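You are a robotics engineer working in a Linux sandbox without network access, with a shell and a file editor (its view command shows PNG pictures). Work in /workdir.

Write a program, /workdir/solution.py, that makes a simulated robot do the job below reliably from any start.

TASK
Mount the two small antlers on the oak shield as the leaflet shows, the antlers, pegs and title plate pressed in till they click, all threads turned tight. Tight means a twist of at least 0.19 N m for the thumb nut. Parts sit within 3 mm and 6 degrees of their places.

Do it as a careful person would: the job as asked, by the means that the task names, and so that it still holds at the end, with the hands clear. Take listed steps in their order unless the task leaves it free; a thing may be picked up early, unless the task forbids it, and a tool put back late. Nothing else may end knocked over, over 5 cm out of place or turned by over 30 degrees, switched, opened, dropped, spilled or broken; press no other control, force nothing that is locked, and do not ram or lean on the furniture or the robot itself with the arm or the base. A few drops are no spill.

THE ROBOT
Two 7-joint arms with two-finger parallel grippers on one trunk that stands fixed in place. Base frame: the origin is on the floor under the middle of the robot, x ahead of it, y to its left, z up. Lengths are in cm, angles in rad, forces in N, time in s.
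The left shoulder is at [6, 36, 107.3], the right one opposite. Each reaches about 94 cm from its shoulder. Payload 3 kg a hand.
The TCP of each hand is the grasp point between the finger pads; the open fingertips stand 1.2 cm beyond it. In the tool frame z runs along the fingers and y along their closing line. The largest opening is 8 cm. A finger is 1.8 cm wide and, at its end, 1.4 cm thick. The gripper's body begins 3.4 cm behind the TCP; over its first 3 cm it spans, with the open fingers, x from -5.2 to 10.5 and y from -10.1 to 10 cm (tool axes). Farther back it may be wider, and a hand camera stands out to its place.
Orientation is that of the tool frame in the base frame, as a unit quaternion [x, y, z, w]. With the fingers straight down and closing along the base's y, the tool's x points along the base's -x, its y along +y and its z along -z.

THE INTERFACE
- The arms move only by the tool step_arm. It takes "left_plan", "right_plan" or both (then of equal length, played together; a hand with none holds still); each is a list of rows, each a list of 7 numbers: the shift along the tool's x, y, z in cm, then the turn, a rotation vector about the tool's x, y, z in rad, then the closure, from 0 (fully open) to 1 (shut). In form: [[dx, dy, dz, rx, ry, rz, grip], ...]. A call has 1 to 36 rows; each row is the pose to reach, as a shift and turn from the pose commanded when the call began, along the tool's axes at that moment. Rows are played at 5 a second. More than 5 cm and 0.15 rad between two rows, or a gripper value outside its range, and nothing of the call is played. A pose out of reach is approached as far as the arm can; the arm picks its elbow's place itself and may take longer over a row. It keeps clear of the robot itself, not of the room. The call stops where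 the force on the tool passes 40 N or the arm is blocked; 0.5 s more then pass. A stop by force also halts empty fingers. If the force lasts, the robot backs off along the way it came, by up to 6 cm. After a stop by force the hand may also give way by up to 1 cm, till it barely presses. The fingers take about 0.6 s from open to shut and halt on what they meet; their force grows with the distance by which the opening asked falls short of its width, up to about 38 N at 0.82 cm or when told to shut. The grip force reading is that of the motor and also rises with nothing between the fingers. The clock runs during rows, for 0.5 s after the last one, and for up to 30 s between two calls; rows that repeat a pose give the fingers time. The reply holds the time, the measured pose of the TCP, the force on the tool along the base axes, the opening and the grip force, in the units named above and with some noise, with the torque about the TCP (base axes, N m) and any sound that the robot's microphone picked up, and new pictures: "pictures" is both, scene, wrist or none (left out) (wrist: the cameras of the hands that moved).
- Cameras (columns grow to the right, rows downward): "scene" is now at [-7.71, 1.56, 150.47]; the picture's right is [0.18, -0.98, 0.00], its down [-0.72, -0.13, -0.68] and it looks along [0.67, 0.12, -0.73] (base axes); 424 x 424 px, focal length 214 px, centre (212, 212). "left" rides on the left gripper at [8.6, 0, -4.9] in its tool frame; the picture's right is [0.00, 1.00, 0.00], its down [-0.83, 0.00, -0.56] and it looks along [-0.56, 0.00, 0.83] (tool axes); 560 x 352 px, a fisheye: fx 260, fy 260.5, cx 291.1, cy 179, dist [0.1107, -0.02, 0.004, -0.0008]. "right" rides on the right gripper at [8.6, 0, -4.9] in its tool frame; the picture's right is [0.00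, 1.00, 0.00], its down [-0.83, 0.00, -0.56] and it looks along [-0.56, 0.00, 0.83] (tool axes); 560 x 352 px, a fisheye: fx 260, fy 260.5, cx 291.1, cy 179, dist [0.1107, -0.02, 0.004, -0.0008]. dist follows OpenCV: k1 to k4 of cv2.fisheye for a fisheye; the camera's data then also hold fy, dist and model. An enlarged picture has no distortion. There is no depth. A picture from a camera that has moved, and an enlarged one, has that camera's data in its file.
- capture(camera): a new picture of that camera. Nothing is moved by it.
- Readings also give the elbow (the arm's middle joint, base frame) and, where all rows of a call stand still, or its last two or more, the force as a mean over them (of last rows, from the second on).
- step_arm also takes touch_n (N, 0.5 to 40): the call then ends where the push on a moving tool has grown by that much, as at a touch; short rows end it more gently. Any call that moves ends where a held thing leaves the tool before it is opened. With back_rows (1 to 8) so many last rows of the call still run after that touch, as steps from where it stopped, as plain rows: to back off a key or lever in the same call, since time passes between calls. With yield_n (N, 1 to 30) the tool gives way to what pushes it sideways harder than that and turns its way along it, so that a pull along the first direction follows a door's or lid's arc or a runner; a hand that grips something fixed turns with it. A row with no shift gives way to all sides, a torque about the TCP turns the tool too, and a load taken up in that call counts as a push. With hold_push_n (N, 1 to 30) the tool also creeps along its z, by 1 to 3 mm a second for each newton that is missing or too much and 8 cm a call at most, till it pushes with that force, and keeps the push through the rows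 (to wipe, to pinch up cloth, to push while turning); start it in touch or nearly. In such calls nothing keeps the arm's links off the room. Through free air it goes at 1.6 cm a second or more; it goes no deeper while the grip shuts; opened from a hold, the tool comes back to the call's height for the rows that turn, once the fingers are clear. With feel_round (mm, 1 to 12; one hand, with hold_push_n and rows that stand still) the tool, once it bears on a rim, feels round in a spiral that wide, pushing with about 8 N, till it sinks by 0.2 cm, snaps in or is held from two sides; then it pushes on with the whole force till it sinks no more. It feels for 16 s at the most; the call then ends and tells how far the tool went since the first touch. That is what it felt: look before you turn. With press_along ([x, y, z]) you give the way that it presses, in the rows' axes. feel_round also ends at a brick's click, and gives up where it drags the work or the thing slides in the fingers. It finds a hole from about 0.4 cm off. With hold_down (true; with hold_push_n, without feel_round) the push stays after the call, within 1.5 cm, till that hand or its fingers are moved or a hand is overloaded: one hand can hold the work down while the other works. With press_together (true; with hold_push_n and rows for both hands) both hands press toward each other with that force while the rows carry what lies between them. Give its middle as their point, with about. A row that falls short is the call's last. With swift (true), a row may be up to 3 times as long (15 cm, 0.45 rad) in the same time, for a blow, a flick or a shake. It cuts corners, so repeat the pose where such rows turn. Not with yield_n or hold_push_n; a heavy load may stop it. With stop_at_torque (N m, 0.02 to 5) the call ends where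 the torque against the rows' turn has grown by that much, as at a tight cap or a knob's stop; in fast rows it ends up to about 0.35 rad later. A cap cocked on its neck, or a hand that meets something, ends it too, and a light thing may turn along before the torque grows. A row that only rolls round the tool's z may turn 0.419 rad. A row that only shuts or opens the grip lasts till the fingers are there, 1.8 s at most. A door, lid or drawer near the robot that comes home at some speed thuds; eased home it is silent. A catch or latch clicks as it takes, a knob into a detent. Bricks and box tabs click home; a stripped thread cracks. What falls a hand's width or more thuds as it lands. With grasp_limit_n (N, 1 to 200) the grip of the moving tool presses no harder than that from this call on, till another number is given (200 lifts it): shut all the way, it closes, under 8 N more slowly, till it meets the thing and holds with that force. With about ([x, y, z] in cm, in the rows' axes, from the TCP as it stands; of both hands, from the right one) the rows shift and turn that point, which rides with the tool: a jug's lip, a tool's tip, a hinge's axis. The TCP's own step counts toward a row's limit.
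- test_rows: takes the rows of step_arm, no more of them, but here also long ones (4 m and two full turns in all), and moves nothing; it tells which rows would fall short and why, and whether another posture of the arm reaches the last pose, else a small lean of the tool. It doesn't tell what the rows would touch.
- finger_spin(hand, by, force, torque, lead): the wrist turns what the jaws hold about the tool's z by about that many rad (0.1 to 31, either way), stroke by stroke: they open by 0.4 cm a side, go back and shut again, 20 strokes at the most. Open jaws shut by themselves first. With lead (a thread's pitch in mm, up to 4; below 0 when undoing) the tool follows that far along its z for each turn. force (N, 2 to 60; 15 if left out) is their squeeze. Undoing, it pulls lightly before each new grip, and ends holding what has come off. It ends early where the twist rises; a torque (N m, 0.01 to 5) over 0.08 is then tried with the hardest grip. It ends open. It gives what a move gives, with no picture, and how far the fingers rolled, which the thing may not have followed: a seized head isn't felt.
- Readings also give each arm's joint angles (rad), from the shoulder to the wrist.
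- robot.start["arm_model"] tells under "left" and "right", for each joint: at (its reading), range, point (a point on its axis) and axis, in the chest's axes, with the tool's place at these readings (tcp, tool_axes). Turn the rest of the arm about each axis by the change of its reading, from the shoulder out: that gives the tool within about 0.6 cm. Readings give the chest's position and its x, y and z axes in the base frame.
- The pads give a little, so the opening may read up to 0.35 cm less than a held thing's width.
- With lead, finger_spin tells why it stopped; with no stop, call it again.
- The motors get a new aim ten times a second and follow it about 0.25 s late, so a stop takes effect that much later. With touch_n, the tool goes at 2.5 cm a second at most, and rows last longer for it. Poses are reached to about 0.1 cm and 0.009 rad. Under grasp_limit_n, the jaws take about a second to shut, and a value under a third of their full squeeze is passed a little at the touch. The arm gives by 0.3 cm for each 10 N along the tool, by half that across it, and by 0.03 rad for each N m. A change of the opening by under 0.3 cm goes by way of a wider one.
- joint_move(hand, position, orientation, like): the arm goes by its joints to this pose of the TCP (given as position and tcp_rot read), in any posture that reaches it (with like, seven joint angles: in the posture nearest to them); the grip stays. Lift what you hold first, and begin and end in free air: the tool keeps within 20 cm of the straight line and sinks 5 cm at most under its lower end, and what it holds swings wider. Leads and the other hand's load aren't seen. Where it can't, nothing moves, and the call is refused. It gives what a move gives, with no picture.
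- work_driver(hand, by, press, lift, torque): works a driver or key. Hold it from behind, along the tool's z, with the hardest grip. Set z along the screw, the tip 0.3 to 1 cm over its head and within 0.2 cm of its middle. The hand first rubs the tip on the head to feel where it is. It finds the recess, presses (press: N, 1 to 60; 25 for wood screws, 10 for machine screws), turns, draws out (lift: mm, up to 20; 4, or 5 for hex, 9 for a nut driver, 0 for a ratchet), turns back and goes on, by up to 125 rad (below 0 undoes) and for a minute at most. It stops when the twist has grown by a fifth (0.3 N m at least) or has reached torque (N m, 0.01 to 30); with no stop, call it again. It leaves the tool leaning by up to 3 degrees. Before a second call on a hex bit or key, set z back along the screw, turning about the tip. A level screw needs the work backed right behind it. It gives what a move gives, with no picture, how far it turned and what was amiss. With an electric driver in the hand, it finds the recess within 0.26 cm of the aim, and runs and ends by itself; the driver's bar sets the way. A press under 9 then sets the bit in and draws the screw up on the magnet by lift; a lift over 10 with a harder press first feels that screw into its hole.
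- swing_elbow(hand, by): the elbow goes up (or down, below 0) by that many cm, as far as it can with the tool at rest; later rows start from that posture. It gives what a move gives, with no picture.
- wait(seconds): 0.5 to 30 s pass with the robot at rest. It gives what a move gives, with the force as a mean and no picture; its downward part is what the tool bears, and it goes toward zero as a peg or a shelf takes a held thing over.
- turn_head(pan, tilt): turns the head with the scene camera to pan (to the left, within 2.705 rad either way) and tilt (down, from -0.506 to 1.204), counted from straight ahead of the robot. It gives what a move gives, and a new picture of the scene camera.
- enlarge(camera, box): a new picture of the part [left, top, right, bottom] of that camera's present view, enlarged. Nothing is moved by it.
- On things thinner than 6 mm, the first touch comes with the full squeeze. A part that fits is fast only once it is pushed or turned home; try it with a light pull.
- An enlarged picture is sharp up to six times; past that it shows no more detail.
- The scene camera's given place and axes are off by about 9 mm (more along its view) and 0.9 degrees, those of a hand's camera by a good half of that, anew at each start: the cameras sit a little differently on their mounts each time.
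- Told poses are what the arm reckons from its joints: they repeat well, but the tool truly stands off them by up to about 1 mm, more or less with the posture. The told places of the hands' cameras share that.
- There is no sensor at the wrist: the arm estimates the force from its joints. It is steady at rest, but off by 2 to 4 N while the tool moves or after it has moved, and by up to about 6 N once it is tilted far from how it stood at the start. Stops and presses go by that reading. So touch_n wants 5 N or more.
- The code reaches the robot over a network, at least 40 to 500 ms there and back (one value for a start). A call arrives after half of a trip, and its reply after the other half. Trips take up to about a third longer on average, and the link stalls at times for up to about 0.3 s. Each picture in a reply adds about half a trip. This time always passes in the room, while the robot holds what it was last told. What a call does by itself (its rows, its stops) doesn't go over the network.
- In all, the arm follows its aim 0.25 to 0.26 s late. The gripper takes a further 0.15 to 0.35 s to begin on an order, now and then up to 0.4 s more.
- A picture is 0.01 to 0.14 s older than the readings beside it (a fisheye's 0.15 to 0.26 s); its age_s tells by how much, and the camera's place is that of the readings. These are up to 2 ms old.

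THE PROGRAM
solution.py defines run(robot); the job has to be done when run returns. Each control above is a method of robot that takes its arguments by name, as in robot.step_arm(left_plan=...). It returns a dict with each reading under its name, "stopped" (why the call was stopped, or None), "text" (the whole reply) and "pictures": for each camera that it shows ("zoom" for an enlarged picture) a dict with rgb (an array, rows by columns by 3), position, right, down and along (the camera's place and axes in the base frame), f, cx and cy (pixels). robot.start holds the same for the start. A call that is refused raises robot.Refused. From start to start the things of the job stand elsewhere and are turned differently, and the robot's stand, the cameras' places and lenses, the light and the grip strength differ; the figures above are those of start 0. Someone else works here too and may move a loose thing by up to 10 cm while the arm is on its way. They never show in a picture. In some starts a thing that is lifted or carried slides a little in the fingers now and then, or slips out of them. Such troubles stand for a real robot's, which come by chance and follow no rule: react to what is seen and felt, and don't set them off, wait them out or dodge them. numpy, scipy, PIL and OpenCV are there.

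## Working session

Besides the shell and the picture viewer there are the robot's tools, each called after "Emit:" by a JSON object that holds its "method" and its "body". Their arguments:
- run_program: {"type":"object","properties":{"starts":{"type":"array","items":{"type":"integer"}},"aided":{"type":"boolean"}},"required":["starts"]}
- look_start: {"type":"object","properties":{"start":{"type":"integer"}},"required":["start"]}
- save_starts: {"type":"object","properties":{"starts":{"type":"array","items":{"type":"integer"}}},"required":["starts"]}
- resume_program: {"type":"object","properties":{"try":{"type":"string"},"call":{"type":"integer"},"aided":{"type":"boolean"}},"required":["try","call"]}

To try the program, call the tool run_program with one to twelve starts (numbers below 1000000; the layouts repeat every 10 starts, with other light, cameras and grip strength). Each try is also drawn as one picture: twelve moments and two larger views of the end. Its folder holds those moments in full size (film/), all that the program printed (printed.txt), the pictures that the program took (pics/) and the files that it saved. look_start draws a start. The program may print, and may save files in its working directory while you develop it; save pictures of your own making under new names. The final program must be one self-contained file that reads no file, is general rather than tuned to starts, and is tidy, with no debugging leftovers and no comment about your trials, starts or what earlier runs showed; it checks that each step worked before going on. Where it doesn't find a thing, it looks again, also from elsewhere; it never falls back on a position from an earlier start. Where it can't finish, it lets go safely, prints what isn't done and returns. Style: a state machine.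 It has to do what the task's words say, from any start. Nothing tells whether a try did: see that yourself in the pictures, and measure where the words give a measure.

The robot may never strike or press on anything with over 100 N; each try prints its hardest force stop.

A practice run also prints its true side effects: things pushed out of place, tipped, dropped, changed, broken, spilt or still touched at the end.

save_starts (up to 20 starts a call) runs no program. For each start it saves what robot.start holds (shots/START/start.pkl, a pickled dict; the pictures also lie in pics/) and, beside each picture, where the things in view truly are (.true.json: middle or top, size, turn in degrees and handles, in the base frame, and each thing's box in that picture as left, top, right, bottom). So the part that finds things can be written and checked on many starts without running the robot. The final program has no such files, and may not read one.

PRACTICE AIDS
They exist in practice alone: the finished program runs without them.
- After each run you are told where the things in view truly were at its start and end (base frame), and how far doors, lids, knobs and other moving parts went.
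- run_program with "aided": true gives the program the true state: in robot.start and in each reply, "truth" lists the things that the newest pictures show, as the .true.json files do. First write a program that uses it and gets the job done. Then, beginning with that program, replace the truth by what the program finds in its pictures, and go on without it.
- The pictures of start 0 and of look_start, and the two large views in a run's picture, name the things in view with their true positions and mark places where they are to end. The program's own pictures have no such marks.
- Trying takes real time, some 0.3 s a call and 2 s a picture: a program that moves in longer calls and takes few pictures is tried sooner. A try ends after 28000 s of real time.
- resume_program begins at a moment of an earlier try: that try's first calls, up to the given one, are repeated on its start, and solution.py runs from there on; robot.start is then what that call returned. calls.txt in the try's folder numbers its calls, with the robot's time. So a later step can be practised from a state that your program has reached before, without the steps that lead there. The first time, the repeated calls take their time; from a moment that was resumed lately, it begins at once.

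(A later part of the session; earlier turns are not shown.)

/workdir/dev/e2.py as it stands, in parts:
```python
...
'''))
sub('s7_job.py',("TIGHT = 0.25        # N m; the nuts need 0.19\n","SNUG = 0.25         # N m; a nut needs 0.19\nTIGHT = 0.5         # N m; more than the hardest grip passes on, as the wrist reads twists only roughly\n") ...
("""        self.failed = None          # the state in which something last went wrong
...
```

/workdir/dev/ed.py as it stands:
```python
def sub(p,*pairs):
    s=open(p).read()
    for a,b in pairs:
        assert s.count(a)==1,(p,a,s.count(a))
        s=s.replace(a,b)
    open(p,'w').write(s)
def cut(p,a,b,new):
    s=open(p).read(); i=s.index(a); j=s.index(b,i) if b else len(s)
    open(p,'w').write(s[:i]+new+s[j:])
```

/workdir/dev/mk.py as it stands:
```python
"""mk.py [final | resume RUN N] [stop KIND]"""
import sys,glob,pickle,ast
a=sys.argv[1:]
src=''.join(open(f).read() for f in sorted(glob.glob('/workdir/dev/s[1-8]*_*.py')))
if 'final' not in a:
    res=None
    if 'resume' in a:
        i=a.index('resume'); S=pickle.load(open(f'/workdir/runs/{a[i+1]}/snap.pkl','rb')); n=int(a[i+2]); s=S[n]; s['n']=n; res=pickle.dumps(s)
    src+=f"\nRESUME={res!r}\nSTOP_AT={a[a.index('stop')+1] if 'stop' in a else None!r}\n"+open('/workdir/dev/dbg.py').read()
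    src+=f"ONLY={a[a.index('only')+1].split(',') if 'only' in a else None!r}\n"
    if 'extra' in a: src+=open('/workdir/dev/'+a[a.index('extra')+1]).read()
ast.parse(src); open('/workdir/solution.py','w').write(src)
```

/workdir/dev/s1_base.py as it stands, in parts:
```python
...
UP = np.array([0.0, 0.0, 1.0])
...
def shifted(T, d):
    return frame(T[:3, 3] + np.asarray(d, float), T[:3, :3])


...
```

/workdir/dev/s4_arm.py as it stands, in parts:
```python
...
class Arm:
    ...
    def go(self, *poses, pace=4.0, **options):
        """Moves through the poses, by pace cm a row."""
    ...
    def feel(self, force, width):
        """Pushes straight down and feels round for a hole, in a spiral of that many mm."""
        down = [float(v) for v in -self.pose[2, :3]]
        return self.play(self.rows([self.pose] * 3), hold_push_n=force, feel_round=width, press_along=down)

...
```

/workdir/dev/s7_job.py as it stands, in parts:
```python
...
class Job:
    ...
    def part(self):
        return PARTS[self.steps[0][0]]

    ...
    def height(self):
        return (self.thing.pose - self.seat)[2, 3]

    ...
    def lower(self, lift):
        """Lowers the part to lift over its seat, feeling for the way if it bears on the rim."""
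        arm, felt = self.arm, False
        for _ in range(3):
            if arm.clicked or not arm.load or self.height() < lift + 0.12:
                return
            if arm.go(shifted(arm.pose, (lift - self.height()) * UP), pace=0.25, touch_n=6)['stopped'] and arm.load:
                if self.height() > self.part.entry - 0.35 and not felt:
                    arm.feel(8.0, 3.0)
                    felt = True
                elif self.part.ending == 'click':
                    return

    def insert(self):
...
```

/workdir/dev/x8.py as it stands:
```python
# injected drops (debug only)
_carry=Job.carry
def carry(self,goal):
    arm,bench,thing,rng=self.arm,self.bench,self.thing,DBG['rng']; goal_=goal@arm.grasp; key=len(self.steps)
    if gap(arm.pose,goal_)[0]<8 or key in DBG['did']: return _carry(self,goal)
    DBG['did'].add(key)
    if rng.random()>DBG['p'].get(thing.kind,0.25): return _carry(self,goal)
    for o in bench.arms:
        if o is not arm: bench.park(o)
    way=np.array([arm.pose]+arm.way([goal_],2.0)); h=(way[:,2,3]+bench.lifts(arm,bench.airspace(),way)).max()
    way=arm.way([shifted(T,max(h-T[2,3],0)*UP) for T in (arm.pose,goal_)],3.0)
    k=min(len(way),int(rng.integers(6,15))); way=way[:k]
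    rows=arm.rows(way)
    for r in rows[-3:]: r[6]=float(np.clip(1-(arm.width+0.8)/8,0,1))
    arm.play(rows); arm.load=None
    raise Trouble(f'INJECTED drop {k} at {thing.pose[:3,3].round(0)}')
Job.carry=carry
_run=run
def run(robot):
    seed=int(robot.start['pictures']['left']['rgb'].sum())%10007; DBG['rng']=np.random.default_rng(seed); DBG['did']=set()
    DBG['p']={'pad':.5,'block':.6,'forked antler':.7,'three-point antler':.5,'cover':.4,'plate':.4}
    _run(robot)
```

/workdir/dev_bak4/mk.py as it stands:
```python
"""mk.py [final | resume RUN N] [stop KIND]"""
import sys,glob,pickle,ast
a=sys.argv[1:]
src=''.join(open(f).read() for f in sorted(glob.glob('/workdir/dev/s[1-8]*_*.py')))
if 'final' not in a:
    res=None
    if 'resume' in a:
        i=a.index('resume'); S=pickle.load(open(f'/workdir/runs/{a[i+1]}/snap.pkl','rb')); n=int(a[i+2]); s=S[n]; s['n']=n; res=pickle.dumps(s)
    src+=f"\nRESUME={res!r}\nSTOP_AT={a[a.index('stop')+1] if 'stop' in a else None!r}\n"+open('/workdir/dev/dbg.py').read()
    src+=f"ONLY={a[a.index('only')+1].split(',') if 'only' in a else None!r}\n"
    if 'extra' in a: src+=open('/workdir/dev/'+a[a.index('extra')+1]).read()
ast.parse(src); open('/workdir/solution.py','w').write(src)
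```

```bash
cd /workdir/runs; for s in 36 37 39; do echo "--- $s"; awk '/== .*insert/{p=1} /== .*(release|recover)/{p=0} p' 034_start$s/trace.txt | grep -E "INJ|==|touch_n|feel|fit (pad|block|cover)|force|fit shield m0.[0-5]" | sed -e 's/stopped in row . (left hand)://; s/the left tool went since the first touch://; s/stops so far.*//; s/ w [0-9.]* F/ F/; s/Tz [-0-9.]*//; s/s0\... d \[[^]]*\] \[[^]]*\]//' | cut -c1-130; done | head -130
```

```text
--- 36
  51 == pad.insert tries 0 t 150.1
  53       fit pad m0.94  err [-0.04  0.04  0.03] tilt 0.3/0
  55 INJ -1 -0.02648388097051465
  58     l {'touch_n': 6} [78.92 21.28 81.39] F [ 1.3 -0.1  1. ]  
  59       fit pad m0.28  err [-0.08 -0.29  0.16] tilt 1.2/9
  59       fit pad m0.96  err [-0.03 -0.03  0.08] tilt 8.8/9
  62       fit pad m1.00  err [-0.05  0.1   0.08] tilt 0.1/0
  65       fit pad m1.00  err [-0.03  0.04  0.09] tilt 0.3/0
  68     l {'touch_n': 6} [78.68 21.4  81.35] F [-0.5 -2.4 -0.9]  
  69       fit pad m0.94  err [-0.1   0.05  0.04] tilt 0.1/0
  70     l {'touch_n': 6} [78.66 21.4  77.64] F [ 1.1 -0.8 -1.5]  
  71       fit pad m0.99  err [-0.09  0.06  0.05] tilt 0.1/0
  88 == block.insert tries 0 t 215.9
  90       fit block m0.85  err [-0.1  -0.02  0.08] tilt 0.4/0
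  92 INJ 1 -0.021596411874482146
  95     l {'touch_n': 6} [78.78 21.21 83.33] F [-0.1 -2.1 -1.9]   TOUCH
  96     l {'hold_push_n': 8.0, 'feel_round': 3.0} [78.76 21.35 78.94] F [-0.2 -0.7 -1.9]   [-0.07, 0.1, -4.28] |  it sank and bea
  97       fit block m0.93  err [-0.   -0.05  0.12] tilt 0.4/0
  98       fit block m0.95  err [-0.    0.    0.14] tilt 0.3/0
 108 == cover.insert tries 0 t 255.1
 110       fit cover m0.92  err [-0.04  0.    0.02] tilt 0.2/0
 112 INJ 1 0.01572612946989611
 115     l {'touch_n': 6} [78.73 21.17 82.06] F [-0.1  0.6 -2. ]   TOUCH
 116     l {'hold_push_n': 8.0, 'feel_round': 3.0} [78.7  21.34 80.1 ] F [-0.1  0.3  0.3]   [-0.02, 0.19, -0.3] |  it sank and bea
 117       fit cover m0.81  err [ 0.01  0.07 -0.01] tilt 0.7/1
--- 37
  50 == pad.insert tries 0 t 124.9
  52       fit pad m0.88  err [-0.03 -0.02  0.12] tilt 0.1/0
  54 INJ 1 -0.016360607709980764
  57     l {'touch_n': 6} [75.05 19.48 81.52] F [2.2 0.5 2.7]  
  58     l {'touch_n': 6} [75.05 19.48 81.52] F [ 1.1 -1.   1.1]   TOUCH
  59     l {'touch_n': 6} [75.06 19.48 81.52] F [-0.5 -1.5  4.5]  
  60       fit pad m0.27  err [-0.    0.2   0.02] tilt 2.1/8
  60       fit pad m0.94  err [-0.07 -0.01  0.01] tilt 7.7/8
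  63       fit pad m0.83  err [-0.02 -0.04  0.06] tilt 1.8/2
  66       fit pad m0.83  err [ 0.05 -0.    0.06] tilt 0.1/0
  69     l {'touch_n': 6} [75.4  19.24 81.29] F [-1.2  0.1 -1.8]  
  70       fit pad m0.92  err [-0.06  0.05  0.06] tilt 0.3/0
  71     l {'touch_n': 6} [75.38 19.22 80.62] F [ 0.8 -0.3  0.6]   TOUCH
  72     l {'touch_n': 6} [75.38 19.22 80.61] F [0.  0.4 1.3]   TOUCH
  73     l {'touch_n': 6} [75.37 19.28 78.26] F [ 0.3 -0.2 -0.6]  stopped in row 12 (left hand): TOUCH
  74       fit pad m0.95  err [0.02 0.03 0.05] tilt 5.3/5
  77       fit pad m0.89  err [ 0.01 -0.04  0.04] tilt 0.3/0
  80     l {'touch_n': 6} [75.3  19.29 82.13] F [-0.1 -0.1 -0.2]   TOUCH
  81     l {'hold_push_n': 8.0, 'feel_round': 3.0} [74.98 20.15 77.26] F [3.2 0.8 6.8]   [-0.32, 0.85, 0.0]
  82       fit pad m0.83  err [-0.06 -0.04  0.06] tilt 0.1/0
  83       fit pad m0.94  err [-0.06 -0.04  0.06] tilt 0.3/0
 100 == block.insert tries 0 t 199.8
 102       fit block m0.85  err [ 0.04 -0.01  0.16] tilt 0.6/1
 104 INJ 1 -0.01794199643342035
 107     l {'touch_n': 6} [75.21 19.99 82.08] F [ 0.6 -1.6 -1.4]  
 108     l {'touch_n': 6} [75.26 19.98 82.01] F [ 0.  -0.4  2.5]  
 109     l {'touch_n': 6} [75.29 19.94 81.9 ] F [-2.3 -2.   5.6]  
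 110       fit block m0.74  err [-0.05  0.01  0.07] tilt 7.6/8
 113       fit block m0.63  err [-0.   -0.03  0.06] tilt 2.5/2
 113       fit block m0.62  err [-0.02 -0.03  0.07] tilt 2.4/2
 116       fit block m0.74  err [-0.03  0.03  0.13] tilt 0.2/0
 119     l {'touch_n': 6} [75.02 20.1  81.71] F [ 0.4  0.2 -0.6]  
 120       fit block m0.72  err [ 0.01 -0.05  0.05] tilt 0.3/0
 121     l {'touch_n': 6} [75.07 20.1  78.18] F [ 1.5 -1.1  3.1]  
 122       fit block m0.87  err [0.04 0.02 0.15] tilt 0.3/0
 132 == cover.insert tries 0 t 240.9
 134       fit cover m0.92  err [-0.06 -0.01  0.06] tilt 0.1/0
 136 INJ -1 -0.027942762726533725
 139     l {'touch_n': 6} [75.27 20.03 81.24] F [ 1.1 -0.7  0.9]  
 140     l {'touch_n': 6} [75.29 20.04 81.24] F [ 1.5 -1.3  1.2]  
 141     l {'touch_n': 6} [75.32 20.01 81.23] F [1.6 0.9 0.1]  
 142       fit cover m0.30  err [-0.03 -0.24  0.19] tilt 0.9/9
 142       fit cover m0.88  err [-0.02  0.04  0.1 ] tilt 8.6/9
 145       fit cover m0.89  err [0.03 0.03 0.05] tilt 0.2/0
 148       fit cover m0.92  err [0.01 0.04 0.07] tilt 0.3/0
 151     l {'touch_n': 6} [75.06 20.18 80.28] F [0.7 0.6 0.4]  
 152       fit cover m0.95  err [0.02 0.02 0.1 ] tilt 0.3/0
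--- 39
  50 == pad.insert tries 0 t 136.4
  97 == pad.insert tries 2 t 264.1
 100       fit pad m0.97  err [-0.02 -0.07 -0.01] tilt 0.3/0
 102 INJ 1 0.020852832941839317
 105     l {'touch_n': 6} [74.25 21.66 81.48] F [0.6 1.3 1.5]   TOUCH
 106     l {'touch_n': 6} [74.27 21.66 81.47] F [-0.9  1.9  4.4]  
 107     l {'touch_n': 6} [74.29 21.62 81.31] F [0.4 0.4 3.2]  
 108       fit pad m0.25  err [-0.03 -0.25  0.18] tilt 3.0/10
 108       fit pad m0.91  err [-0.03 -0.07  0.06] tilt 9.4/10
 111       fit pad m0.88  err [-0.05 -0.   -0.01] tilt 3.0/3
 114       fit pad m0.91  err [-0.1  -0.05 -0.03] tilt 0.2/0
 117     l {'touch_n': 6} [74.41 21.92 81.35] F [ 1.1 -0.4  0.5]  
 118       fit pad m0.80  err [-0.02  0.03  0.03] tilt 0.6/0
 119     l {'touch_n': 6} [74.37 21.89 77.77] F [ 1.6  0.6 -0.3]  
 120       fit pad m0.80  err [-0.07  0.03  0.04] tilt 0.5/0
 138 == block.insert tries 0 t 334.7
 141       fit block m0.90  err [-0.08 -0.04  0.11] tilt 0.5/0
 143 INJ -1 -0.015384975814663084
 146     l {'touch_n': 6} [74.53 21.52 82.53] F [ 1.1  1.4 -1.1]   TOUCH
 147     l {'touch_n': 6} [74.54 21.51 82.36] F [ 0.6 -0.1  0.4]   TOUCH
 148     l {'touch_n': 6} [74.53 21.51 82.32] F [0.3 0.2 3.7]  
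 149       fit block m0.91  err [-0.11  0.01  0.03] tilt 6.2/6
 152       fit block m0.93  err [-0.06  0.01  0.07] tilt 0.5/1
 155     l {'touch_n': 6} [74.41 21.71 82.03] F [0.9 0.3 0. ]  
 156       fit block m0.92  err [-0.1  -0.04  0.1 ] tilt 0.3/0
 157     l {'touch_n': 6} [74.45 21.67 78.55] F [ 1.1  1.4 -0.5]  
 158       fit block m0.89  err [-0.08 -0.07  0.08] tilt 0.2/0
 168 == cover.insert tries 0 t 382.9
 170       fit cover m0.90  err [-0.1  -0.09  0.02] tilt 0.2/0
 172 INJ -1 -0.019948824602010126
 175     l {'touch_n': 6} [74.57 21.47 81.36] F [0.4 0.8 1.8]   TOUCH
 176     l {'touch_n': 6} [74.6  21.41 81.14] F [1.  0.5 0.9]   TOUCH
 177     l {'touch_n': 6} [74.61 21.41 81.14] F [1.9 0.7 1. ]   TOUCH
 178       fit cover m0.36  err [-0.18 -0.14  0.08] tilt 4.9/9
 178       fit cover m0.80  err [-0.09 -0.02  0.1 ] tilt 8.6/9
 181       fit cover m0.86  err [-0.11  0.01  0.01] tilt 0.6/1
 184     l {'touch_n': 6} [74.4  21.57 80.16] F [0.6 0.8 0.1]  
 185       fit cover m0.82  err [-0.1  -0.    0.04] tilt 0.2/0
```

```bash
cd /workdir/runs; for d in 034_start37 032_start5* 031_start3*; do awk -v d=$d '/ == /{st=$3} /stops so far: /{match($0,/stops so far: [0-9]+/); n=substr($0,RSTART+14,RLENGTH-14); if(n!=last){print d, st, substr($0,1,200); last=n}}' $d/trace.txt; done
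```

```text
034_start37 pad.release   84     l {'grasp_limit_n': 200.0} [74.96 20.17 77.28] w 7.33 F [ 0.1 -1.5 -0.5] Tz -0.01 stops so far: 1, the hardest at 40 N | stopped in row 1 (left hand): the force on the tool passed its limit a
032_start53 plate.push_home  467     l {'hold_push_n': 24} [69.94 29.18 77.41] w 7.14 F [-5.6 -0.4  4.1] Tz -0.03 stops so far: 1, the hardest at 40 N | stopped in row 3 (left hand): the force on the tool passed its limit at 40 
032_start53 plate.push_home  468     l {'hold_push_n': 30} [69.94 29.19 77.41] w 7.14 F [-6.1 -0.8  4.9] Tz 0.13 stops so far: 2, the hardest at 40 N | stopped in row 4 (left hand): the force on the tool passed its limit at 40 N
```

```bash
cd /workdir/runs; awk '$1>=80 && $1<=87' 034_start37/trace.txt | cut -c1-330; awk '$1>=458 && $1<=476' 032_start53/trace.txt | cut -c1-230; cd ../dev; python3 lg.py 034_start37 82,86 3 1
```

```text
  80     l {'touch_n': 6} [75.3  19.29 82.13] w 5.92 F [-0.1 -0.1 -0.2] Tz 0.07 stopped in row 5 (left hand): TOUCH
  81     l {'hold_push_n': 8.0, 'feel_round': 3.0} [74.98 20.15 77.26] w 5.92 F [3.2 0.8 6.8] Tz -0.13 the left tool went since the first touch: [-0.32, 0.85, 0.0]
  82       fit pad m0.83 s0.49 d [0.   0.02 0.02] [-0.   0.  -0.3] err [-0.06 -0.04  0.06] tilt 0.1/0
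  82       fit shield m0.78 s0.31 d [-0.2   0.62  0.03] [ 0.1 -0.1 -0.7] err [ 0.   -0.19  0.03] tilt 0.1/0
  83       fit pad m0.94 s0.40 d [-0.  0. -0.] [-0.  -0.2  0. ] err [-0.06 -0.04  0.06] tilt 0.3/0
  83       fit shield m0.92 s0.31 d [-0.    0.12  0.03] [ 0.1 -0.   0.5] err [ 0.   -0.06  0.03] tilt 0.1/0
  83 == pad.release tries 0 t None
  84     l {'grasp_limit_n': 200.0} [74.96 20.17 77.28] w 7.33 F [ 0.1 -1.5 -0.5] Tz -0.01 stops so far: 1, the hardest at 40 N | stopped in row 1 (left hand): the force on the tool passed its limit at 40 N (the readings are from after the stop); cp is now the measured one
  85     l {} [74.94 20.45 86.28] w 7.33 F [ 0.5 -0.1 -1.2] Tz -0.02 stops so far: 1, the hardest at 40 N
  85 == pad.check tries 0 t 177.0
  86       fit shield m0.95 s0.85 d [0.01 0.02 0.01] [ 0.1 -0.1 -0.1] err [ 0.01 -0.04  0.01] tilt 0.1/0
  86       fit pad m0.97 s0.51 d [-0.06  0.01  0.04] [0.5 0.2 0.1] err [ 0.08 -0.12  0.09] tilt 0.5/0
  86       fit pad m0.79 s0.51 d [ 0.01 -0.   -1.97] [ 3.7  0.1 -0.7] err [ 0.15 -0.13  0.58] tilt 3.7/0
  86 == pad.done tries 0 t None
  86 == block.choose tries 0 t None
  87     l {} [75.88 43.72 86.63] w 8.0 F [ 0.4  0.8 -0.8] Tz 0.02 stops so far: 1, the hardest at 40 N
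 458       fit plate m0.88 s0.79 d [ 0.03 -0.01  0.01] [ 0.  -0.1 -0.1] err [-0.09  0.    0.04] tilt 0.3/2
 458       fit shield m0.78 s0.56 d [ 0.09  0.01 -0.01] [ 0.  0. -0.] err [-0.    0.03 -0.01] tilt 0.0/0
 461     l {'touch_n': 6} [70.01 29.25 78.4 ] w 7.14 F [-1.6 -0.7  1.3] Tz 0.12 stopped in row 4 (left hand): TOUCH
 462     l {'hold_push_n': 8.0, 'feel_round': 3.0} [69.92 29.2  77.41] w 7.14 F [-0.8 -0.3  1.7] Tz 0.05 the left tool went since the first touch: [-0.09, -0.04, -0.96] | stopped in row 3 (left hand): it sank and bears again, or i
 463       fit plate m0.92 s0.69 d [ 0.01 -0.    0.  ] [-0.1 -0.6 -0.1] err [-0.05 -0.01  0.06] tilt 1.3/1
 463       fit shield m0.69 s0.42 d [0.01 0.   0.01] [0.1 0.  0.2] err [-0.    0.04  0.01] tilt 0.1/0
 463       fit shield m0.69 s0.42 d [0.01 0.   0.01] [0.1 0.  0.2] err [-0.    0.04  0.01] tilt 0.1/0
 463 == plate.push_home tries 9 t None
 464     l {'hold_push_n': 10} [69.93 29.17 77.41] w 7.14 F [-3.7  0.4  9.8] Tz -0.03 
 465     l {'hold_push_n': 16} [69.93 29.17 77.41] w 7.14 F [-6.1  0.4 15.5] Tz -0.17 
 466     l {'hold_push_n': 16} [69.93 29.17 77.41] w 7.14 F [ 0.5 -0.5  5.1] Tz 0.07 
 467     l {'hold_push_n': 24} [69.94 29.18 77.41] w 7.14 F [-5.6 -0.4  4.1] Tz -0.03 stops so far: 1, the hardest at 40 N | stopped in row 3 (left hand): the force on the tool passed its limit at 40 N (the readings are from after
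 468     l {'hold_push_n': 30} [69.94 29.19 77.41] w 7.14 F [-6.1 -0.8  4.9] Tz 0.13 stops so far: 2, the hardest at 40 N | stopped in row 4 (left hand): the force on the tool passed its limit at 40 N (the readings are from after 
 468 == plate.release tries 9 t 1317.5
 469     l {'grasp_limit_n': 200.0} [69.93 29.19 77.41] w 7.99 F [-0.7 -0.7  1.8] Tz 0.12 stops so far: 2, the hardest at 40 N
 470     l {} [67.71 29.25 86.  ] w 7.99 F [-1.5 -0.6  0. ] Tz 0.06 stops so far: 2, the hardest at 40 N
 470 == plate.check tries 9 t 1322.0
 471       fit shield m0.81 s0.81 d [-0.09  0.04 -0.01] [-0.   0.  -0.2] err [-0.09  0.08 -0.01] tilt 0.0/0
 471       fit plate m0.86 s0.92 d [0.01 0.01 0.07] [-0.2  0.3  0. ] err [-0.05  0.02 -0.08] tilt 0.4/0
 471       fit plate m0.87 s0.91 d [ 0.    0.01 -0.52] [-0.1  0.2  0. ] err [-0.06  0.02 -0.07] tilt 0.2/0
 472     l {'grasp_limit_n': 200.0} [67.72 29.25 86.  ] w 0.0 F [-1.4 -0.8 -0.1] Tz 0.09 stops so far: 2, the hardest at 40 N
 473     l {} [70.15 29.21 78.79] w 0.0 F [-1.4 -0.8  0.7] Tz -0.15 stops so far: 2, the hardest at 40 N
 474     l {'touch_n': 25} [70.25 29.23 77.73] w 0.0 F [-1.8 -0.7  4.2] Tz -0.01 heard: snap | stops so far: 2, the hardest at 40 N | stopped in row 16 (left hand): TOUCH
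 475     l {} [70.24 29.24 86.72] w 0.0 F [-0.3 -1.1  1.6] Tz 0.01 stops so far: 2, the hardest at 40 N
 476     l {'grasp_limit_n': 200.0} [70.24 29.23 86.69] w 5.0 F [-0.3 -0.9  1.1] Tz -0.06 stops so far: 2, the hardest at 40 NTraceback (most recent call last):
  File "/workdir/dev/lg.py", line 21, in <module>
    cv2.imwrite('/workdir/pics/a.png',np.vstack([np.hstack(ims[i:i+cols]) for i in range(0,len(ims),cols)])[...,::-1])
                                      ~~~~~~~~~^^^^^^^^^^^^^^^^^^^^^^^^^^^^^^^^^^^^^^^^^^^^^^^^^^^^^^^^^^^^
    return _nx.concatenate(arrs, 0, dtype=dtype, casting=casting)
           ~~~~~~~~~~~~~~~^^^^^^^^^^^^^^^^^^^^^^^^^^^^^^^^^^^^^^^
ValueError: need at least one array to concatenate
```

```bash
cd /workdir/dev; cat > /tmp/e.py <<'E'
import sys; sys.path.insert(0,'/workdir/dev')
from ed import *
sub('s7_job.py',("""                    arm.feel(8.0, 3.0)
                    felt = True
""","""                    arm.feel(8.0, 3.0)
                    felt = True
                    if self.part.ending == 'rest' and self.height() < lift + 0.12:
                        arm.go(shifted(arm.pose, 0.1 * UP))
"""))
sub('x8.py',("DBG['p']={'pad':.5,'block':.6,'forked antler':.7,'three-point antler':.5,'cover':.4,'plate':.4}","DBG['p']={'pad':.2,'block':.6,'forked antler':.8,'three-point antler':.8,'cover':.4,'plate':.4}"))
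E
python3 /tmp/e.py; cd ..; python3 dev/mk.py only pad,blo,for,thr extra x8.py
```

```text
(no output)
```

Emit:
{"method": "run_program", "body": {"starts": [54,55,56,57], "aided": true}}

```text
start 54: the program ran to its end; ended at 1495 s after 692 calls; force stops 0; side effects: mount three on the floor; picture: runs/035_start54/film.png
truly, at the start (base frame, cm): oak shield middle [75.2, 22.8, 77.5], turned 173.0 degrees; backing pad middle [58.6, 48.5, 75.8], turned -90.0 degrees; walnut block middle [76.7, 48.4, 75.7], turned -99.0 degrees; leather cover middle [67.6, 48.5, 75.8], turned -90.0 degrees; thick washer middle [63.5, 3.3, 76.5], turned 179.0 degrees; thick washer middle [63.4, -2.5, 76.5], turned 179.0 degrees; brass collar middle [63.2, -9.2, 76.6], turned 179.0 degrees; brass collar middle [63.1, -16.0, 76.6], turned 179.0 degrees; thumb nut middle [93.3, 24.7, 74.8], turned -96.0 degrees; thumb nut middle [76.3, -11.5, 74.8], turned -134.0 degrees; forked antler middle [91.3, 48.3, 74.9], turned -172.0 degrees; three-point antler middle [87.3, -10.3, 74.8], turned -8.0 degrees; title plate middle [68.9, -14.6, 75.6], turned -91.0 degrees; hanging peg middle [92.8, 12.1, 76.9], turned -25.0 degrees; hanging peg middle [55.4, -4.8, 76.9], turned 154.0 degrees; hanging peg middle [61.4, -22.8, 76.9], turned -119.0 degrees
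truly, at the end (base frame, cm): oak shield middle [75.2, 22.8, 77.5], turned 173.0 degrees; backing pad middle [74.6, 17.3, 76.2], turned -7.0 degrees; walnut block middle [74.6, 17.3, 78.2], turned 173.0 degrees; leather cover middle [67.6, 48.5, 75.8], turned -90.0 degrees; thick washer middle [63.5, 3.3, 76.5], turned 179.0 degrees; thick washer middle [63.4, -2.5, 76.5], turned 179.0 degrees; brass collar middle [63.2, -9.2, 76.6], turned 179.0 degrees; brass collar middle [63.1, -16.0, 76.6], turned 179.0 degrees; thumb nut middle [93.3, 24.7, 74.8], turned -96.0 degrees; thumb nut middle [76.4, -11.5, 74.8], turned -132.0 degrees; forked antler middle [79.3, 10.4, 83.3], turned 173.0 degrees; title plate middle [68.9, -14.6, 75.6], turned -91.0 degrees; hanging peg middle [92.8, 12.1, 76.9], turned -25.0 degrees; hanging peg middle [55.4, -4.8, 76.9], turned 154.0 degrees; hanging peg middle [61.4, -22.8, 76.9], turned -119.0 degrees; ribbed rest middle [63.1, 48.5, 74.8], turned -90.0 degrees
78 block.insert insert: INJECTED drop 11 at [75. 32. 83.]
123 forked.insert insert: INJECTED drop 6 at [85. 49. 84.]
163 forked.go_on go_on: as it is held, the forked antler gets no nearer to its place
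599 three-.hand_over hand_over: INJECTED drop 8 at [ 92. -22.  92.]
690 three-.choose the three-point antler is nowhere to be seen
690 three-.finish not mounted: three-point antler
real 1672 pics 160

start 55: the program ran to its end; ended at 964 s after 371 calls; force stops 0; side effects: none; picture: runs/035_start55/film.png
truly, at the start (base frame, cm): oak shield middle [74.5, 17.2, 77.5], turned -90.0 degrees; backing pad middle [61.1, 41.1, 75.8], turned -89.0 degrees; walnut block middle [79.4, 44.5, 75.7], turned -92.0 degrees; leather cover middle [70.1, 41.3, 75.8], turned -89.0 degrees; thick washer middle [61.5, -1.2, 76.5], turned -176.0 degrees; thick washer middle [61.9, -7.0, 76.5], turned -176.0 degrees; brass collar middle [62.4, -13.7, 76.6], turned -176.0 degrees; brass collar middle [62.9, -20.5, 76.6], turned -176.0 degrees; thumb nut middle [55.2, -23.7, 74.8], turned 144.0 degrees; thumb nut middle [74.8, -10.3, 74.8], turned 87.0 degrees; forked antler middle [91.3, 43.3, 74.9], turned -172.0 degrees; three-point antler middle [87.3, -15.3, 74.8], turned -8.0 degrees; title plate middle [64.3, -27.1, 74.8], turned 175.0 degrees; hanging peg middle [57.2, 22.2, 76.9], turned -20.0 degrees; hanging peg middle [78.1, 0.3, 76.9], turned 86.0 degrees; hanging peg middle [82.5, -1.0, 76.9], turned -85.0 degrees
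truly, at the end (base frame, cm): oak shield middle [74.5, 17.2, 77.5], turned -90.0 degrees; backing pad middle [80.1, 17.1, 76.2], turned -91.0 degrees; walnut block middle [80.0, 17.1, 78.2], turned -90.0 degrees; leather cover middle [70.1, 41.3, 75.8], turned -89.0 degrees; thick washer middle [61.5, -1.2, 76.5], turned -176.0 degrees; thick washer middle [61.9, -7.0, 76.5], turned -176.0 degrees; brass collar middle [62.4, -13.7, 76.6], turned -176.0 degrees; brass collar middle [62.9, -20.5, 76.6], turned -176.0 degrees; thumb nut middle [55.2, -23.7, 74.8], turned 144.0 degrees; thumb nut middle [74.8, -10.2, 74.8], turned 88.0 degrees; forked antler middle [86.3, 22.4, 83.3], turned -92.0 degrees; three-point antler middle [86.1, 11.3, 83.3], turned -93.0 degrees; title plate middle [64.3, -27.1, 74.8], turned 175.0 degrees; hanging peg middle [57.2, 22.2, 76.9], turned -20.0 degrees; hanging peg middle [78.1, 0.3, 76.9], turned 86.0 degrees; hanging peg middle [82.5, -1.0, 76.9], turned -85.0 degrees
95 forked.insert insert: INJECTED drop 9 at [84. 41. 85.]
295 three-.insert insert: INJECTED drop 9 at [ 82. -13.  86.]
370 end.finish all parts are mounted
real 1074 pics 125

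start 56: the program ran to its end; ended at 1383 s after 542 calls; force stops 0; side effects: none; picture: runs/035_start56/film.png
truly, at the start (base frame, cm): oak shield middle [73.2, 21.3, 77.5], turned -90.0 degrees; backing pad middle [59.6, 48.5, 75.8], turned -90.0 degrees; walnut block middle [77.0, 51.2, 75.7], turned -93.0 degrees; leather cover middle [68.6, 48.6, 75.8], turned -90.0 degrees; thick washer middle [63.1, 2.5, 76.5], turned 180.0 degrees; thick washer middle [63.1, -3.3, 76.5], turned 180.0 degrees; brass collar middle [63.1, -10.0, 76.6], turned 180.0 degrees; brass collar middle [63.1, -16.8, 76.6], turned 180.0 degrees; thumb nut middle [90.8, 25.2, 74.8], turned 147.0 degrees; thumb nut middle [76.3, 2.6, 74.8], turned -160.0 degrees; forked antler middle [91.3, 48.3, 74.9], turned -172.0 degrees; three-point antler middle [87.3, -10.3, 74.8], turned -8.0 degrees; title plate middle [68.9, -15.3, 75.6], turned -90.0 degrees; hanging peg middle [56.8, -12.9, 76.9], turned -85.0 degrees; hanging peg middle [57.6, -20.9, 76.9], turned 7.0 degrees; hanging peg middle [76.3, -13.4, 76.9], turned -139.0 degrees
truly, at the end (base frame, cm): oak shield middle [74.8, 25.2, 77.5], turned -71.0 degrees; backing pad middle [80.0, 26.9, 76.2], turned -71.0 degrees; walnut block middle [80.1, 27.0, 78.4], turned -71.0 degrees; leather cover middle [68.6, 48.6, 75.8], turned -90.0 degrees; thick washer middle [63.1, 2.5, 76.5], turned 180.0 degrees; thick washer middle [63.1, -3.3, 76.5], turned 180.0 degrees; brass collar middle [63.1, -10.0, 76.6], turned 180.0 degrees; brass collar middle [63.1, -16.8, 76.6], turned 180.0 degrees; thumb nut middle [90.8, 25.2, 74.8], turned 147.0 degrees; thumb nut middle [76.3, 2.6, 74.8], turned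 -160.0 degrees; forked antler middle [84.3, 34.5, 83.0], turned -70.0 degrees; three-point antler middle [83.3, 34.7, 84.1], turned -82.0 degrees; title plate middle [68.9, -15.3, 75.6], turned -90.0 degrees; hanging peg middle [56.8, -12.9, 76.9], turned -85.0 degrees; hanging peg middle [57.6, -20.9, 76.9], turned 7.0 degrees; hanging peg middle [76.3, -13.4, 76.9], turned -139.0 degrees
87 block.insert insert: INJECTED drop 14 at [78. 24. 82.]
174 block.insert insert: the block does not go into its place
219 forked.insert insert: INJECTED drop 14 at [87. 55. 85.]
243 forked.hand_over hand_over: stopped in row 8 (left hand): the held thing left the tool; the commanded pose is now the measured 
323 three-.insert insert: INJECTED drop 13 at [80. -0. 85.]
406 three-.insert insert: the three-point antler is not in the hand as it was
541 three-.choose the three-point antler is nowhere to be seen
541 three-.finish not mounted: three-point antler
real 1538 pics 181

start 57: the program ran to its end; ended at 1614 s after 616 calls; force stops 0; side effects: none; picture: runs/035_start57/film.png
truly, at the start (base frame, cm): oak shield middle [69.8, 19.1, 77.5], turned -87.0 degrees; backing pad middle [59.7, 44.1, 75.8], turned -87.0 degrees; walnut block middle [77.5, 42.3, 75.7], turned -92.0 degrees; leather cover middle [68.7, 44.6, 75.8], turned -87.0 degrees; thick washer middle [63.1, -2.5, 76.5], turned 180.0 degrees; thick washer middle [63.1, -8.3, 76.5], turned 180.0 degrees; brass collar middle [63.1, -15.0, 76.6], turned 180.0 degrees; brass collar middle [63.1, -21.8, 76.6], turned 180.0 degrees; thumb nut middle [87.8, 9.6, 74.8], turned -72.0 degrees; thumb nut middle [78.0, 1.1, 74.8], turned -161.0 degrees; forked antler middle [91.3, 43.3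, 74.9], turned -172.0 degrees; three-point antler middle [87.3, -15.3, 74.8], turned -8.0 degrees; title plate middle [75.8, -24.1, 74.8], turned 103.0 degrees; hanging peg middle [57.5, -23.2, 76.9], turned 19.0 degrees; hanging peg middle [86.2, -1.8, 76.9], turned -68.0 degrees; hanging peg middle [62.9, -26.6, 76.9], turned 103.0 degrees
truly, at the end (base frame, cm): oak shield middle [70.8, 21.3, 77.5], turned -73.0 degrees; backing pad middle [76.1, 22.8, 76.2], turned -73.0 degrees; walnut block middle [76.0, 23.0, 78.2], turned -73.0 degrees; leather cover middle [68.7, 44.7, 75.8], turned -87.0 degrees; thick washer middle [63.1, -2.5, 76.5], turned -180.0 degrees; thick washer middle [63.1, -8.3, 76.5], turned -180.0 degrees; brass collar middle [63.1, -15.0, 76.6], turned -180.0 degrees; brass collar middle [63.1, -21.8, 76.6], turned -180.0 degrees; thumb nut middle [87.9, 9.8, 74.8], turned -81.0 degrees; thumb nut middle [79.2, 0.3, 75.2], turned -138.0 degrees; forked antler middle [80.2, 30.1, 83.3], turned -72.0 degrees; three-point antler middle [83.6, 19.5, 83.3], turned -73.0 degrees; title plate middle [75.8, -24.1, 74.8], turned 103.0 degrees; hanging peg middle [57.5, -23.2, 76.9], turned 19.0 degrees; hanging peg middle [92.0, 16.8, 75.1], turned -23.0 degrees; hanging peg middle [62.9, -26.6, 76.9], turned 103.0 degrees
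77 block.insert insert: INJECTED drop 13 at [75. 19. 83.]
87 block.check check: the block is not in its place
140 forked.insert insert: INJECTED drop 14 at [79. 32. 84.]
261 three-.insert insert: INJECTED drop 12 at [79. -4. 85.]
322 three-.insert insert: stopped in row 10 (left hand): the held thing left the tool; the commanded pose is now the measured on
389 three-.push_home push_home: the three-point antler does not click
397 three-.insert insert: as it is held, the three-point antler does not go to its place
461 three-.insert insert: the three-point antler is not in the hand as it was
462 three-.set_down set_down: stopped in row 15 (left hand): the held thing left the tool; the commanded pose is now the measured 
532 three-.insert insert: as it is held, the three-point antler does not go to its place
546 three-.insert insert: as it is held, the three-point antler does not go to its place
587 three-.insert insert: as it is held, the three-point antler does not go to its place
613 end.finish all parts are mounted
real 1790 pics 190
```

```bash
cd /workdir/runs; for s in 54 56; do echo "--- $s"; awk '$1>=118' 035_start$s/trace.txt | grep -E "==|PRINT|plan " | grep -vE "release|done|recover" | sed 's/tries //; s/ t None//; s/  */ /g' | cut -c1-150 | paste -sd'|' | sed 's/| /|/g' | fold -w 4000; done
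```

```text
--- 54
 122 == forked.insert 0 t 279.3|123 PRINT insert: INJECTED drop 6 at [85. 49. 84.]|125 == forked.choose 1 t 285.5|139 plan left 15.0 w 2.08 at [86.38 54.86 75.67] G [-0.33 1.13 3.1 ] [-0.91 -0.13 0.4 ] HAND spot [67.77 -5.31 87.13] 75.0 s|139 == forked.pick 1|149 == forked.hand_over 1 t 372.4|162 == forked.go_on 2 t 404.6|163 PRINT go_on: as it is held, the forked antler gets no nearer to its place|163 == forked.set_down 3|173 == forked.choose 4|190 plan right 10.6 w 2.15 at [56.5 18.1 75.72] G [-0.36 0.62 2.58] [-0.79 -0.61 0.04] HAND spot [65.88 -2.69 84.19] 101.6 s|190 == forked.pick 4|200 == forked.hand_over 4 t 553.1|388 == forked.go_on 5 t 602.1|389 plan left 3.1 w 1.94 at [60.05 8.84 90.65] G [-2.75 2.75 4.97] [ 0.36 0.66 -0.66] spot [58. 25. 75.74] 4.7 s|389 == forked.set_down 5|399 == forked.choose 6|414 plan left 11.2 w 2.15 at [60.53 25.25 75.52] G [0.1 0.92 2.69] [-0.82 -0.55 -0.17] HAND spot [70.95 1.91 84.41] 81.7 s|414 == forked.pick 6|423 == forked.hand_over 6 t 723.5|439 == forked.go_on 7 t 761.9|440 plan right 4.5 w 1.94 at [66.89 -8.79 87.62] G [-2.62 2.87 4.59] [ 0.42 0.65 -0.63] spot [58. 25. 75.74] 7.6 s|440 == forked.set_down 7|453 == forked.choose 8|470 plan left 13.1 w 2.15 at [60.45 25.52 75.5 ] G [0.02 1.01 2.47] [-0.7 -0.69 0.17] HAND spot [71.02 2.54 86.22] 89.7 s|470 == forked.pick 8|478 == forked.hand_over 8 t 894.4|491 == forked.go_on 9 t 930.9|492 plan right 3.9 w 1.94 at [67.61 -8.64 89.05] G [-2.67 2.62 4.81] [ 0.2 0.69 -0.7 ] spot [75.5 5. 75.74] 5.4 s|492 == forked.set_down 9|509 == forked.choose 10|532 plan left 11.2 w 2.15 at [76.85 1.83 75.63] G [-0.35 0.61 2.56] [-0.85 -0.47 0.25] HAND spot [70.76 3.25 86.49] 132.5 s|532 == forked.pick 10|543 == forked.hand_over 10 t 1099.3|556 == forked.go_on 11 t 1136.1|557 plan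 right 3.9 w 1.94 at [66.92 -5.1 91.87] G [-2.6 2.76 4.53] [ 0.16 0.7 -0.69] spot [75.5 5. 75.74] 5.4 s|557 == forked.set_down 11|569 == forked.choose 12|569 plan left 1.5 w 2.15 at [75.51 5.05 75.8 ] G [-0.53 0.31 3.06] [ 0.17 0.46 -0.87] spot None 1.1 s|569 == forked.pick 12|577 == forked.insert 12 t 1186.6|587 == forked.check 12 t 1206.0|588 == three-.choose 0|588 plan right 10.0 w 0.96 at [ 91.54 -22.08 78.07] G [ 0. -0.25 -1.53] [-0. 0.5 0.87] HAND spot [63.73 -8.78 86.54] 1.2 s|588 == three-.pick 0|598 == three-.hand_over 0 t 1224.0|599 PRINT hand_over: INJECTED drop 8 at [ 92. -22. 92.]|601 == three-.choose 2 t 1230.4|690 PRINT the three-point antler is nowhere to be seen|690 == three-.finish 2|690 PRINT not mounted: three-point antler
--- 56
 174 PRINT insert: the block does not go into its place|174 == block.go_on 2|175 plan left 1.3 w 5.0 at [78.34 20.69 81.8 ] G [-2.93 0.03 1.95] [-0.58 -0.02 -0.82] spot None 1.1 s|175 == block.insert 2|209 == block.check 2 t 409.6|210 == forked.choose 0|210 plan left 1.6 w 2.18 at [86.63 54.42 75.74] G [-0.3 0.16 2.77] [-0.03 0.48 -0.88] spot None 2.0 s|210 == forked.pick 0|218 == forked.insert 0 t 422.4|219 PRINT insert: INJECTED drop 14 at [87. 55. 85.]|221 == forked.choose 1 t 428.3|235 plan left 12.6 w 0.96 at [90.35 62.48 78.04] G [ 0. -0.25 -1.53] [-0. 0.5 0.87] HAND spot [66.69 1.48 84.07] 88.8 s|235 == forked.pick 1|242 == forked.hand_over 1 t 517.3|243 PRINT hand_over: stopped in row 8 (left hand): the held thing left the tool; the commanded pose is now the measured one|245 == forked.choose 3 t 523.2|259 plan left 13.2 w 0.96 at [90.63 62.46 78.07] G [ 0. -0.25 -1.53] [-0. 0.5 0.87] HAND spot [66.69 1.48 84.07] 79.6 s|259 == forked.pick 3|267 == forked.hand_over 3 t 609.4|279 == forked.go_on 4 t 644.4|280 plan right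 10.7 w 2.08 at [67.17 0.91 88.8 ] G [-1.03 0.98 3.4 ] [ 0.18 0.5 -0.85] spot [82.6 5.4 75.74] 2.1 s|280 == forked.set_down 4|291 == forked.choose 5|291 plan left 1.2 w 2.18 at [82.53 5.39 75.76] G [-0.31 0.42 2.29] [ 0.17 0.34 -0.93] spot None 0.8 s|291 == forked.pick 5|301 == forked.insert 5 t 694.8|313 == forked.check 5 t 719.3|314 == three-.choose 0|314 plan right 4.8 w 2.12 at [ 82.5 -16.63 75.72] G [0.75 0.35 3.29] [-0.2 0.78 -0.59] spot None 2.1 s|314 == three-.pick 0|322 == three-.insert 0 t 735.1|323 PRINT insert: INJECTED drop 13 at [80. -0. 85.]|325 == three-.choose 1 t 742.5|342 plan right 8.5 w 0.96 at [77.21 -5.16 78.12] G [ 0.17 -0. -1.57] [-0.34 0. 0.94] HAND spot [63.17 7.86 88.26] 76.6 s|342 == three-.pick 1|350 == three-.hand_over 1 t 830.1|365 == three-.go_on 2 t 855.4|366 plan left 6.0 w 2.18 at [63.3 7.91 92.47] G [0.45 0.39 2.39] [ 0.01 0.18 -0.98] spot [80.1 37.9 75.74] 4.9 s|366 == three-.set_down 2|377 == three-.choose 3|377 plan left 1.2 w 2.12 at [80.09 38.03 75.83] G [0.64 0.78 2.97] [-0.13 0.35 -0.93] spot None 1.4 s|377 == three-.pick 3|385 == three-.insert 3 t 894.0|406 PRINT insert: the three-point antler is not in the hand as it was|406 == three-.set_down 4|414 == three-.choose 5|541 PRINT the three-point antler is nowhere to be seen|541 == three-.finish 5|541 PRINT not mounted: three-point antler
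```

```bash
cd /workdir/runs; awk '$1>=377 && $1<=414' 035_start56/trace.txt | grep -v multi | awk '/ fit /{if($1==last && $3==lk){n++; if(n>1) next} else n=0; last=$1; lk=$3} {print}' | sed -e 's/stopped in row . (left hand)://; s/the left tool went since the first touch://; s/Tz [-0-9.]*//' | cut -c1-160; cd ../dev; python3 lg.py 035_start56 386,413 4 1
```

```text
 377       fit three-point antler m0.98 s0.97 d [-0.09  0.22 -0.01] [-0.9  0.3  0.9] 
 377 == three-.choose tries 3 t None
 377    plan left 1.2 w 2.12 at [80.09 38.03 75.83] G [0.64 0.78 2.97] [-0.13  0.35 -0.93]  spot None 1.4 s
 377 == three-.pick tries 3 t None
 379       fit three-point antler m0.98 s1.00 d [-0.03 -0.07 -0.  ] [ 0.4  0.3 -0.3] 
 380     l {'touch_n': 8} [81.21 41.94 80.55] w 3.2 F [0.5 1.4 0.9]  
 381       fit three-point antler m0.91 s0.74 d [ 0.    0.01 -0.  ] [ 0.5 -0.9  0.7] 
 382     l {'touch_n': 8} [81.17 40.18 77.35] w 3.2 F [ 0.   1.7 -0.7]  
 383     l {'touch_n': 8} [81.15 40.32 77.36] w 3.2 F [ 0.   2.4 -0.9]  
 384       fit three-point antler m0.92 s0.61 d [-0.01  0.13 -0.  ] [ 0.9 -0.5  1.2] 
 385     l {'grasp_limit_n': 200} [81.17 40.32 77.3 ] w 2.27 F [0.  2.5 0.3]  
 385 == three-.insert tries 3 t 894.0
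 387       fit three-point antler m0.92 s0.56 d [-0.14 -0.16 -0.45] [ 2.6  2.8 -2.3] 
 387       fit shield m0.68 s0.58 d [ 0.04  0.01 -0.01] [-0. -0.  0.] err [-0.22 -0.18 -0.01] tilt 0.0/0
 387       fit shield m0.68 s0.58 d [ 0.04  0.01 -0.01] [-0. -0.  0.] err [-0.22 -0.18 -0.01] tilt 0.0/0
 390     l {'touch_n': 6} [78.87 18.01 84.75] w 2.27 F [1.  1.5 0.2]   TOUCH
 391     l {'hold_push_n': 8.0, 'feel_round': 3.0} [78.62 17.5  83.21] w 2.23 F [-0.6 -0.3  0.3]   [-0.25, -0.47, -1.53] |  it sank and bears again, or is held 
 392     l {'touch_n': 6} [78.62 17.5  83.2 ] w 2.23 F [-0.5  0.   2.1]  
 393     l {'touch_n': 6} [78.67 17.48 83.13] w 2.23 F [0.2 0.2 4.3]  
 394       fit three-point antler m0.74 s0.15 d [ 0.03  0.06 -0.04] [-1.2  1.3  0.8] 
 394       fit three-point antler m0.95 s0.36 d [-0.07  0.52 -2.46] [10.3 21.8  4.7] 
 394       fit shield m0.55 s0.39 d [-0.19  0.05 -0.01] [ 0.   0.  -0.7] err [-0.41 -0.14 -0.01] tilt 0.1/0
 394       fit shield m0.58 s0.40 d [ 0.03  0.07 -0.01] [-0.1 -0.  -0.7] err [-0.19 -0.11 -0.01] tilt 0.1/0
 396       fit three-point antler m0.46 s0.60 d [-0.01 -0.04 -0.  ] [ 0.2  0.2 -0.3] 
 396       fit three-point antler m0.93 s0.71 d [ 0.09  0.54 -2.65] [11.  20.3  4.6] 
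 396       fit shield m0.68 s0.53 d [ 0.25 -0.1  -0.01] [ 0.  -0.1  0.9] err [-0.16 -0.23 -0.01] tilt 0.1/0
 396       fit shield m0.69 s0.53 d [ 0.25 -0.09 -0.01] [ 0.  -0.1  0.9] err [-0.16 -0.23 -0.01] tilt 0.1/0
 398       fit three-point antler m0.92 s0.73 d [-0.02 -0.03 -0.31] [ 1.1  2.7 -0.1] 
 398       fit shield m0.68 s0.42 d [-0.06  0.12  0.01] [-0.1  0.  -1.1] err [-0.22 -0.1   0.01] tilt 0.1/0
 398       fit shield m0.68 s0.42 d [-0.06  0.12  0.01] [-0.1  0.  -1.1] err [-0.22 -0.11  0.01] tilt 0.1/0
 401     l {'touch_n': 6} [78.6  18.16 84.8 ] w 2.23 F [-0.3  0.7  0.2]   TOUCH
 402     l {'hold_push_n': 8.0, 'feel_round': 3.0} [78.74 17.9  84.16] w 2.2 F [0.1 0.4 0.3]   [0.18, -0.21, -0.65] |  it sank and bears again, or is held from 
 403     l {'touch_n': 6} [78.7  17.92 82.94] w 2.2 F [-0.9  1.8  2.1]  
 404       fit three-point antler m0.12 s0.09 d [ 0.  0. -0.] [-0.   0.   0.1] 
 404       fit three-point antler m0.47 s0.29 d [-0.06 -0.05 -2.57] [12.9 18.  -2. ] 
 404       fit shield m0.54 s0.29 d [-0.    0.24  0.01] [-0.2 -0.  -0.9] err [-0.22  0.13  0.01] tilt 0.2/0
 404       fit shield m0.55 s0.28 d [-0.    0.24  0.01] [-0.2 -0.  -0.9] err [-0.23  0.13  0.01] tilt 0.2/0
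 406       fit three-point antler m0.49 s0.72 d [ 0.03 -0.06 -0.06] [ 0.7  1.4 -0.4] 
 406       fit three-point antler m0.42 s0.77 d [ 0.25  0.27 -1.67] [ 6.8 19.   4.7] 
 406 PRINT insert: the three-point antler is not in the hand as it was
 406 == three-.recover tries 4 t None
 406 == three-.set_down tries 4 t None
 410       fit three-point antler m0.26 s0.71 d [ 0.03 -0.    0.13] [ 0.2 -1.7 -0.5] 
 410       fit three-point antler m0.54 s0.71 d [-0.17 -0.26  0.37] [-7.7 -5.5 -1. ] 
 411     l {'touch_n': 5} [79.58 38.78 88.93] w 2.11 F [-4.7  0.3  4.3]   TOUCH
 412     l {'grasp_limit_n': 200.0} [79.51 38.78 89.01] w 3.49 F [ 0.9  0.7 -0.3]  
 414       fit three-point antler m0.28 s1.00 d [-0.27  0.45 -0.  ] [-0.6  0.1  1. ] 
 414       fit three-point antler m0.41 s1.00 d [ 0.13 -1.28  0.  ] [-0.6 -0.3  8.9] 
 414 == three-.choose tries 5 t NoneTraceback (most recent call last):
  File "/workdir/dev/lg.py", line 21, in <module>
    cv2.imwrite('/workdir/pics/a.png',np.vstack([np.hstack(ims[i:i+cols]) for i in range(0,len(ims),cols)])[...,::-1])
                                      ~~~~~~~~~^^^^^^^^^^^^^^^^^^^^^^^^^^^^^^^^^^^^^^^^^^^^^^^^^^^^^^^^^^^^
    return _nx.concatenate(arrs, 0, dtype=dtype, casting=casting)
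           ~~~~~~~~~~~~~~~^^^^^^^^^^^^^^^^^^^^^^^^^^^^^^^^^^^^^^^
ValueError: need at least one array to concatenate
```

```bash
cd /workdir/dev; cat lg.py; cat lz.py
```

```text
"""load a debug log"""
from off import *
def getlog(run):
    log=pickle.load(open(f'/workdir/runs/{run}/log.pkl','rb')); S=pickle.load(open(f'/workdir/runs/{run}/snap.pkl','rb')); cams={'left':Camera(),'right':Camera()}
    if S:
        for h,c in zip(cams,S[min(S)]['cams']): cams[h].fix,cams[h].table,cams[h].rise=(*c,0.0)[:3]
    def view(e):
        p=dict(e['pic']); p['rgb']=cv2.imdecode(p['rgb'],1); v=View(p,cams[e['hand']],e['width'],[(SHAPES[k],T) for k,T in e.get('load',[])]); v.e=e; return v
    return log,S,cams,view
if __name__=='__main__':
    log,S,cams,view=getlog(sys.argv[1]); rs=[(int(x),int(y)) for x,y in zip(sys.argv[2].split(','),sys.argv[3].split(','))]; cols=int(sys.argv[4]) if len(sys.argv)>4 else 3; z=float(sys.argv[5]) if len(sys.argv)>5 else 1
    ims=[]
    for e in log:
        if any(a<=e['n']<=b for a,b in rs):
            v=view(e); v.load=(); last={}
            for f in e['fits']:
                if f[0] not in last or f[3]>last[f[0]][3] : last[f[0]]=f
            im=draw(v,[(SHAPES[k],f[2]) for k,f in last.items()],zoom=z)
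            cv2.putText(im,f"{e['n']} {e['tag']}",(4,16),0,.55,(255,255,0),1); ims.append(im)
    while len(ims)%cols: ims.append(0*ims[0])
    cv2.imwrite('/workdir/pics/a.png',np.vstack([np.hstack(ims[i:i+cols]) for i in range(0,len(ims),cols)])[...,::-1])
"""lz.py RUN kind n n n ... : crops round the fit of kind"""
from lg import *
log,S,cams,view=getlog(sys.argv[1]); ims=[]
for a in sys.argv[2:]:
    kind,n=a.split(':'); e=[e for e in log if e['n']==int(n)][0]; v=view(e)
    fs=[f for f in e['fits'] if f[0].startswith(kind)]; f=max(fs,key=lambda f:f[3]); sh=SHAPES[f[0]]
    z=5; im=draw(v,[(sh,f[2])],zoom=z); c=v.project(apply(f[2],sh.middle))*z; h=max(40,1.25*sh.radius*v.scale(apply(f[2],sh.middle)))*z
    im=cv2.copyMakeBorder(im,900,900,900,900,0)[int(c[1]-h)+900:int(c[1]+h)+900,int(c[0]-h)+900:int(c[0]+h)+900]
    im=cv2.resize(im,(480,480),interpolation=cv2.INTER_AREA); cv2.putText(im,a+f' {f[3]:.2f}',(4,16),0,.55,(255,255,0),1); ims.append(im)
cols=min(4,len(ims))
while len(ims)%cols: ims.append(0*ims[0])
cv2.imwrite('/workdir/pics/a.png',np.vstack([np.hstack(ims[i:i+cols]) for i in range(0,len(ims),cols)])[...,::-1])
```

```bash
cd /workdir/dev; python3 lg.py 035_start56 387 406 3 1
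```

```text
(no output)
```

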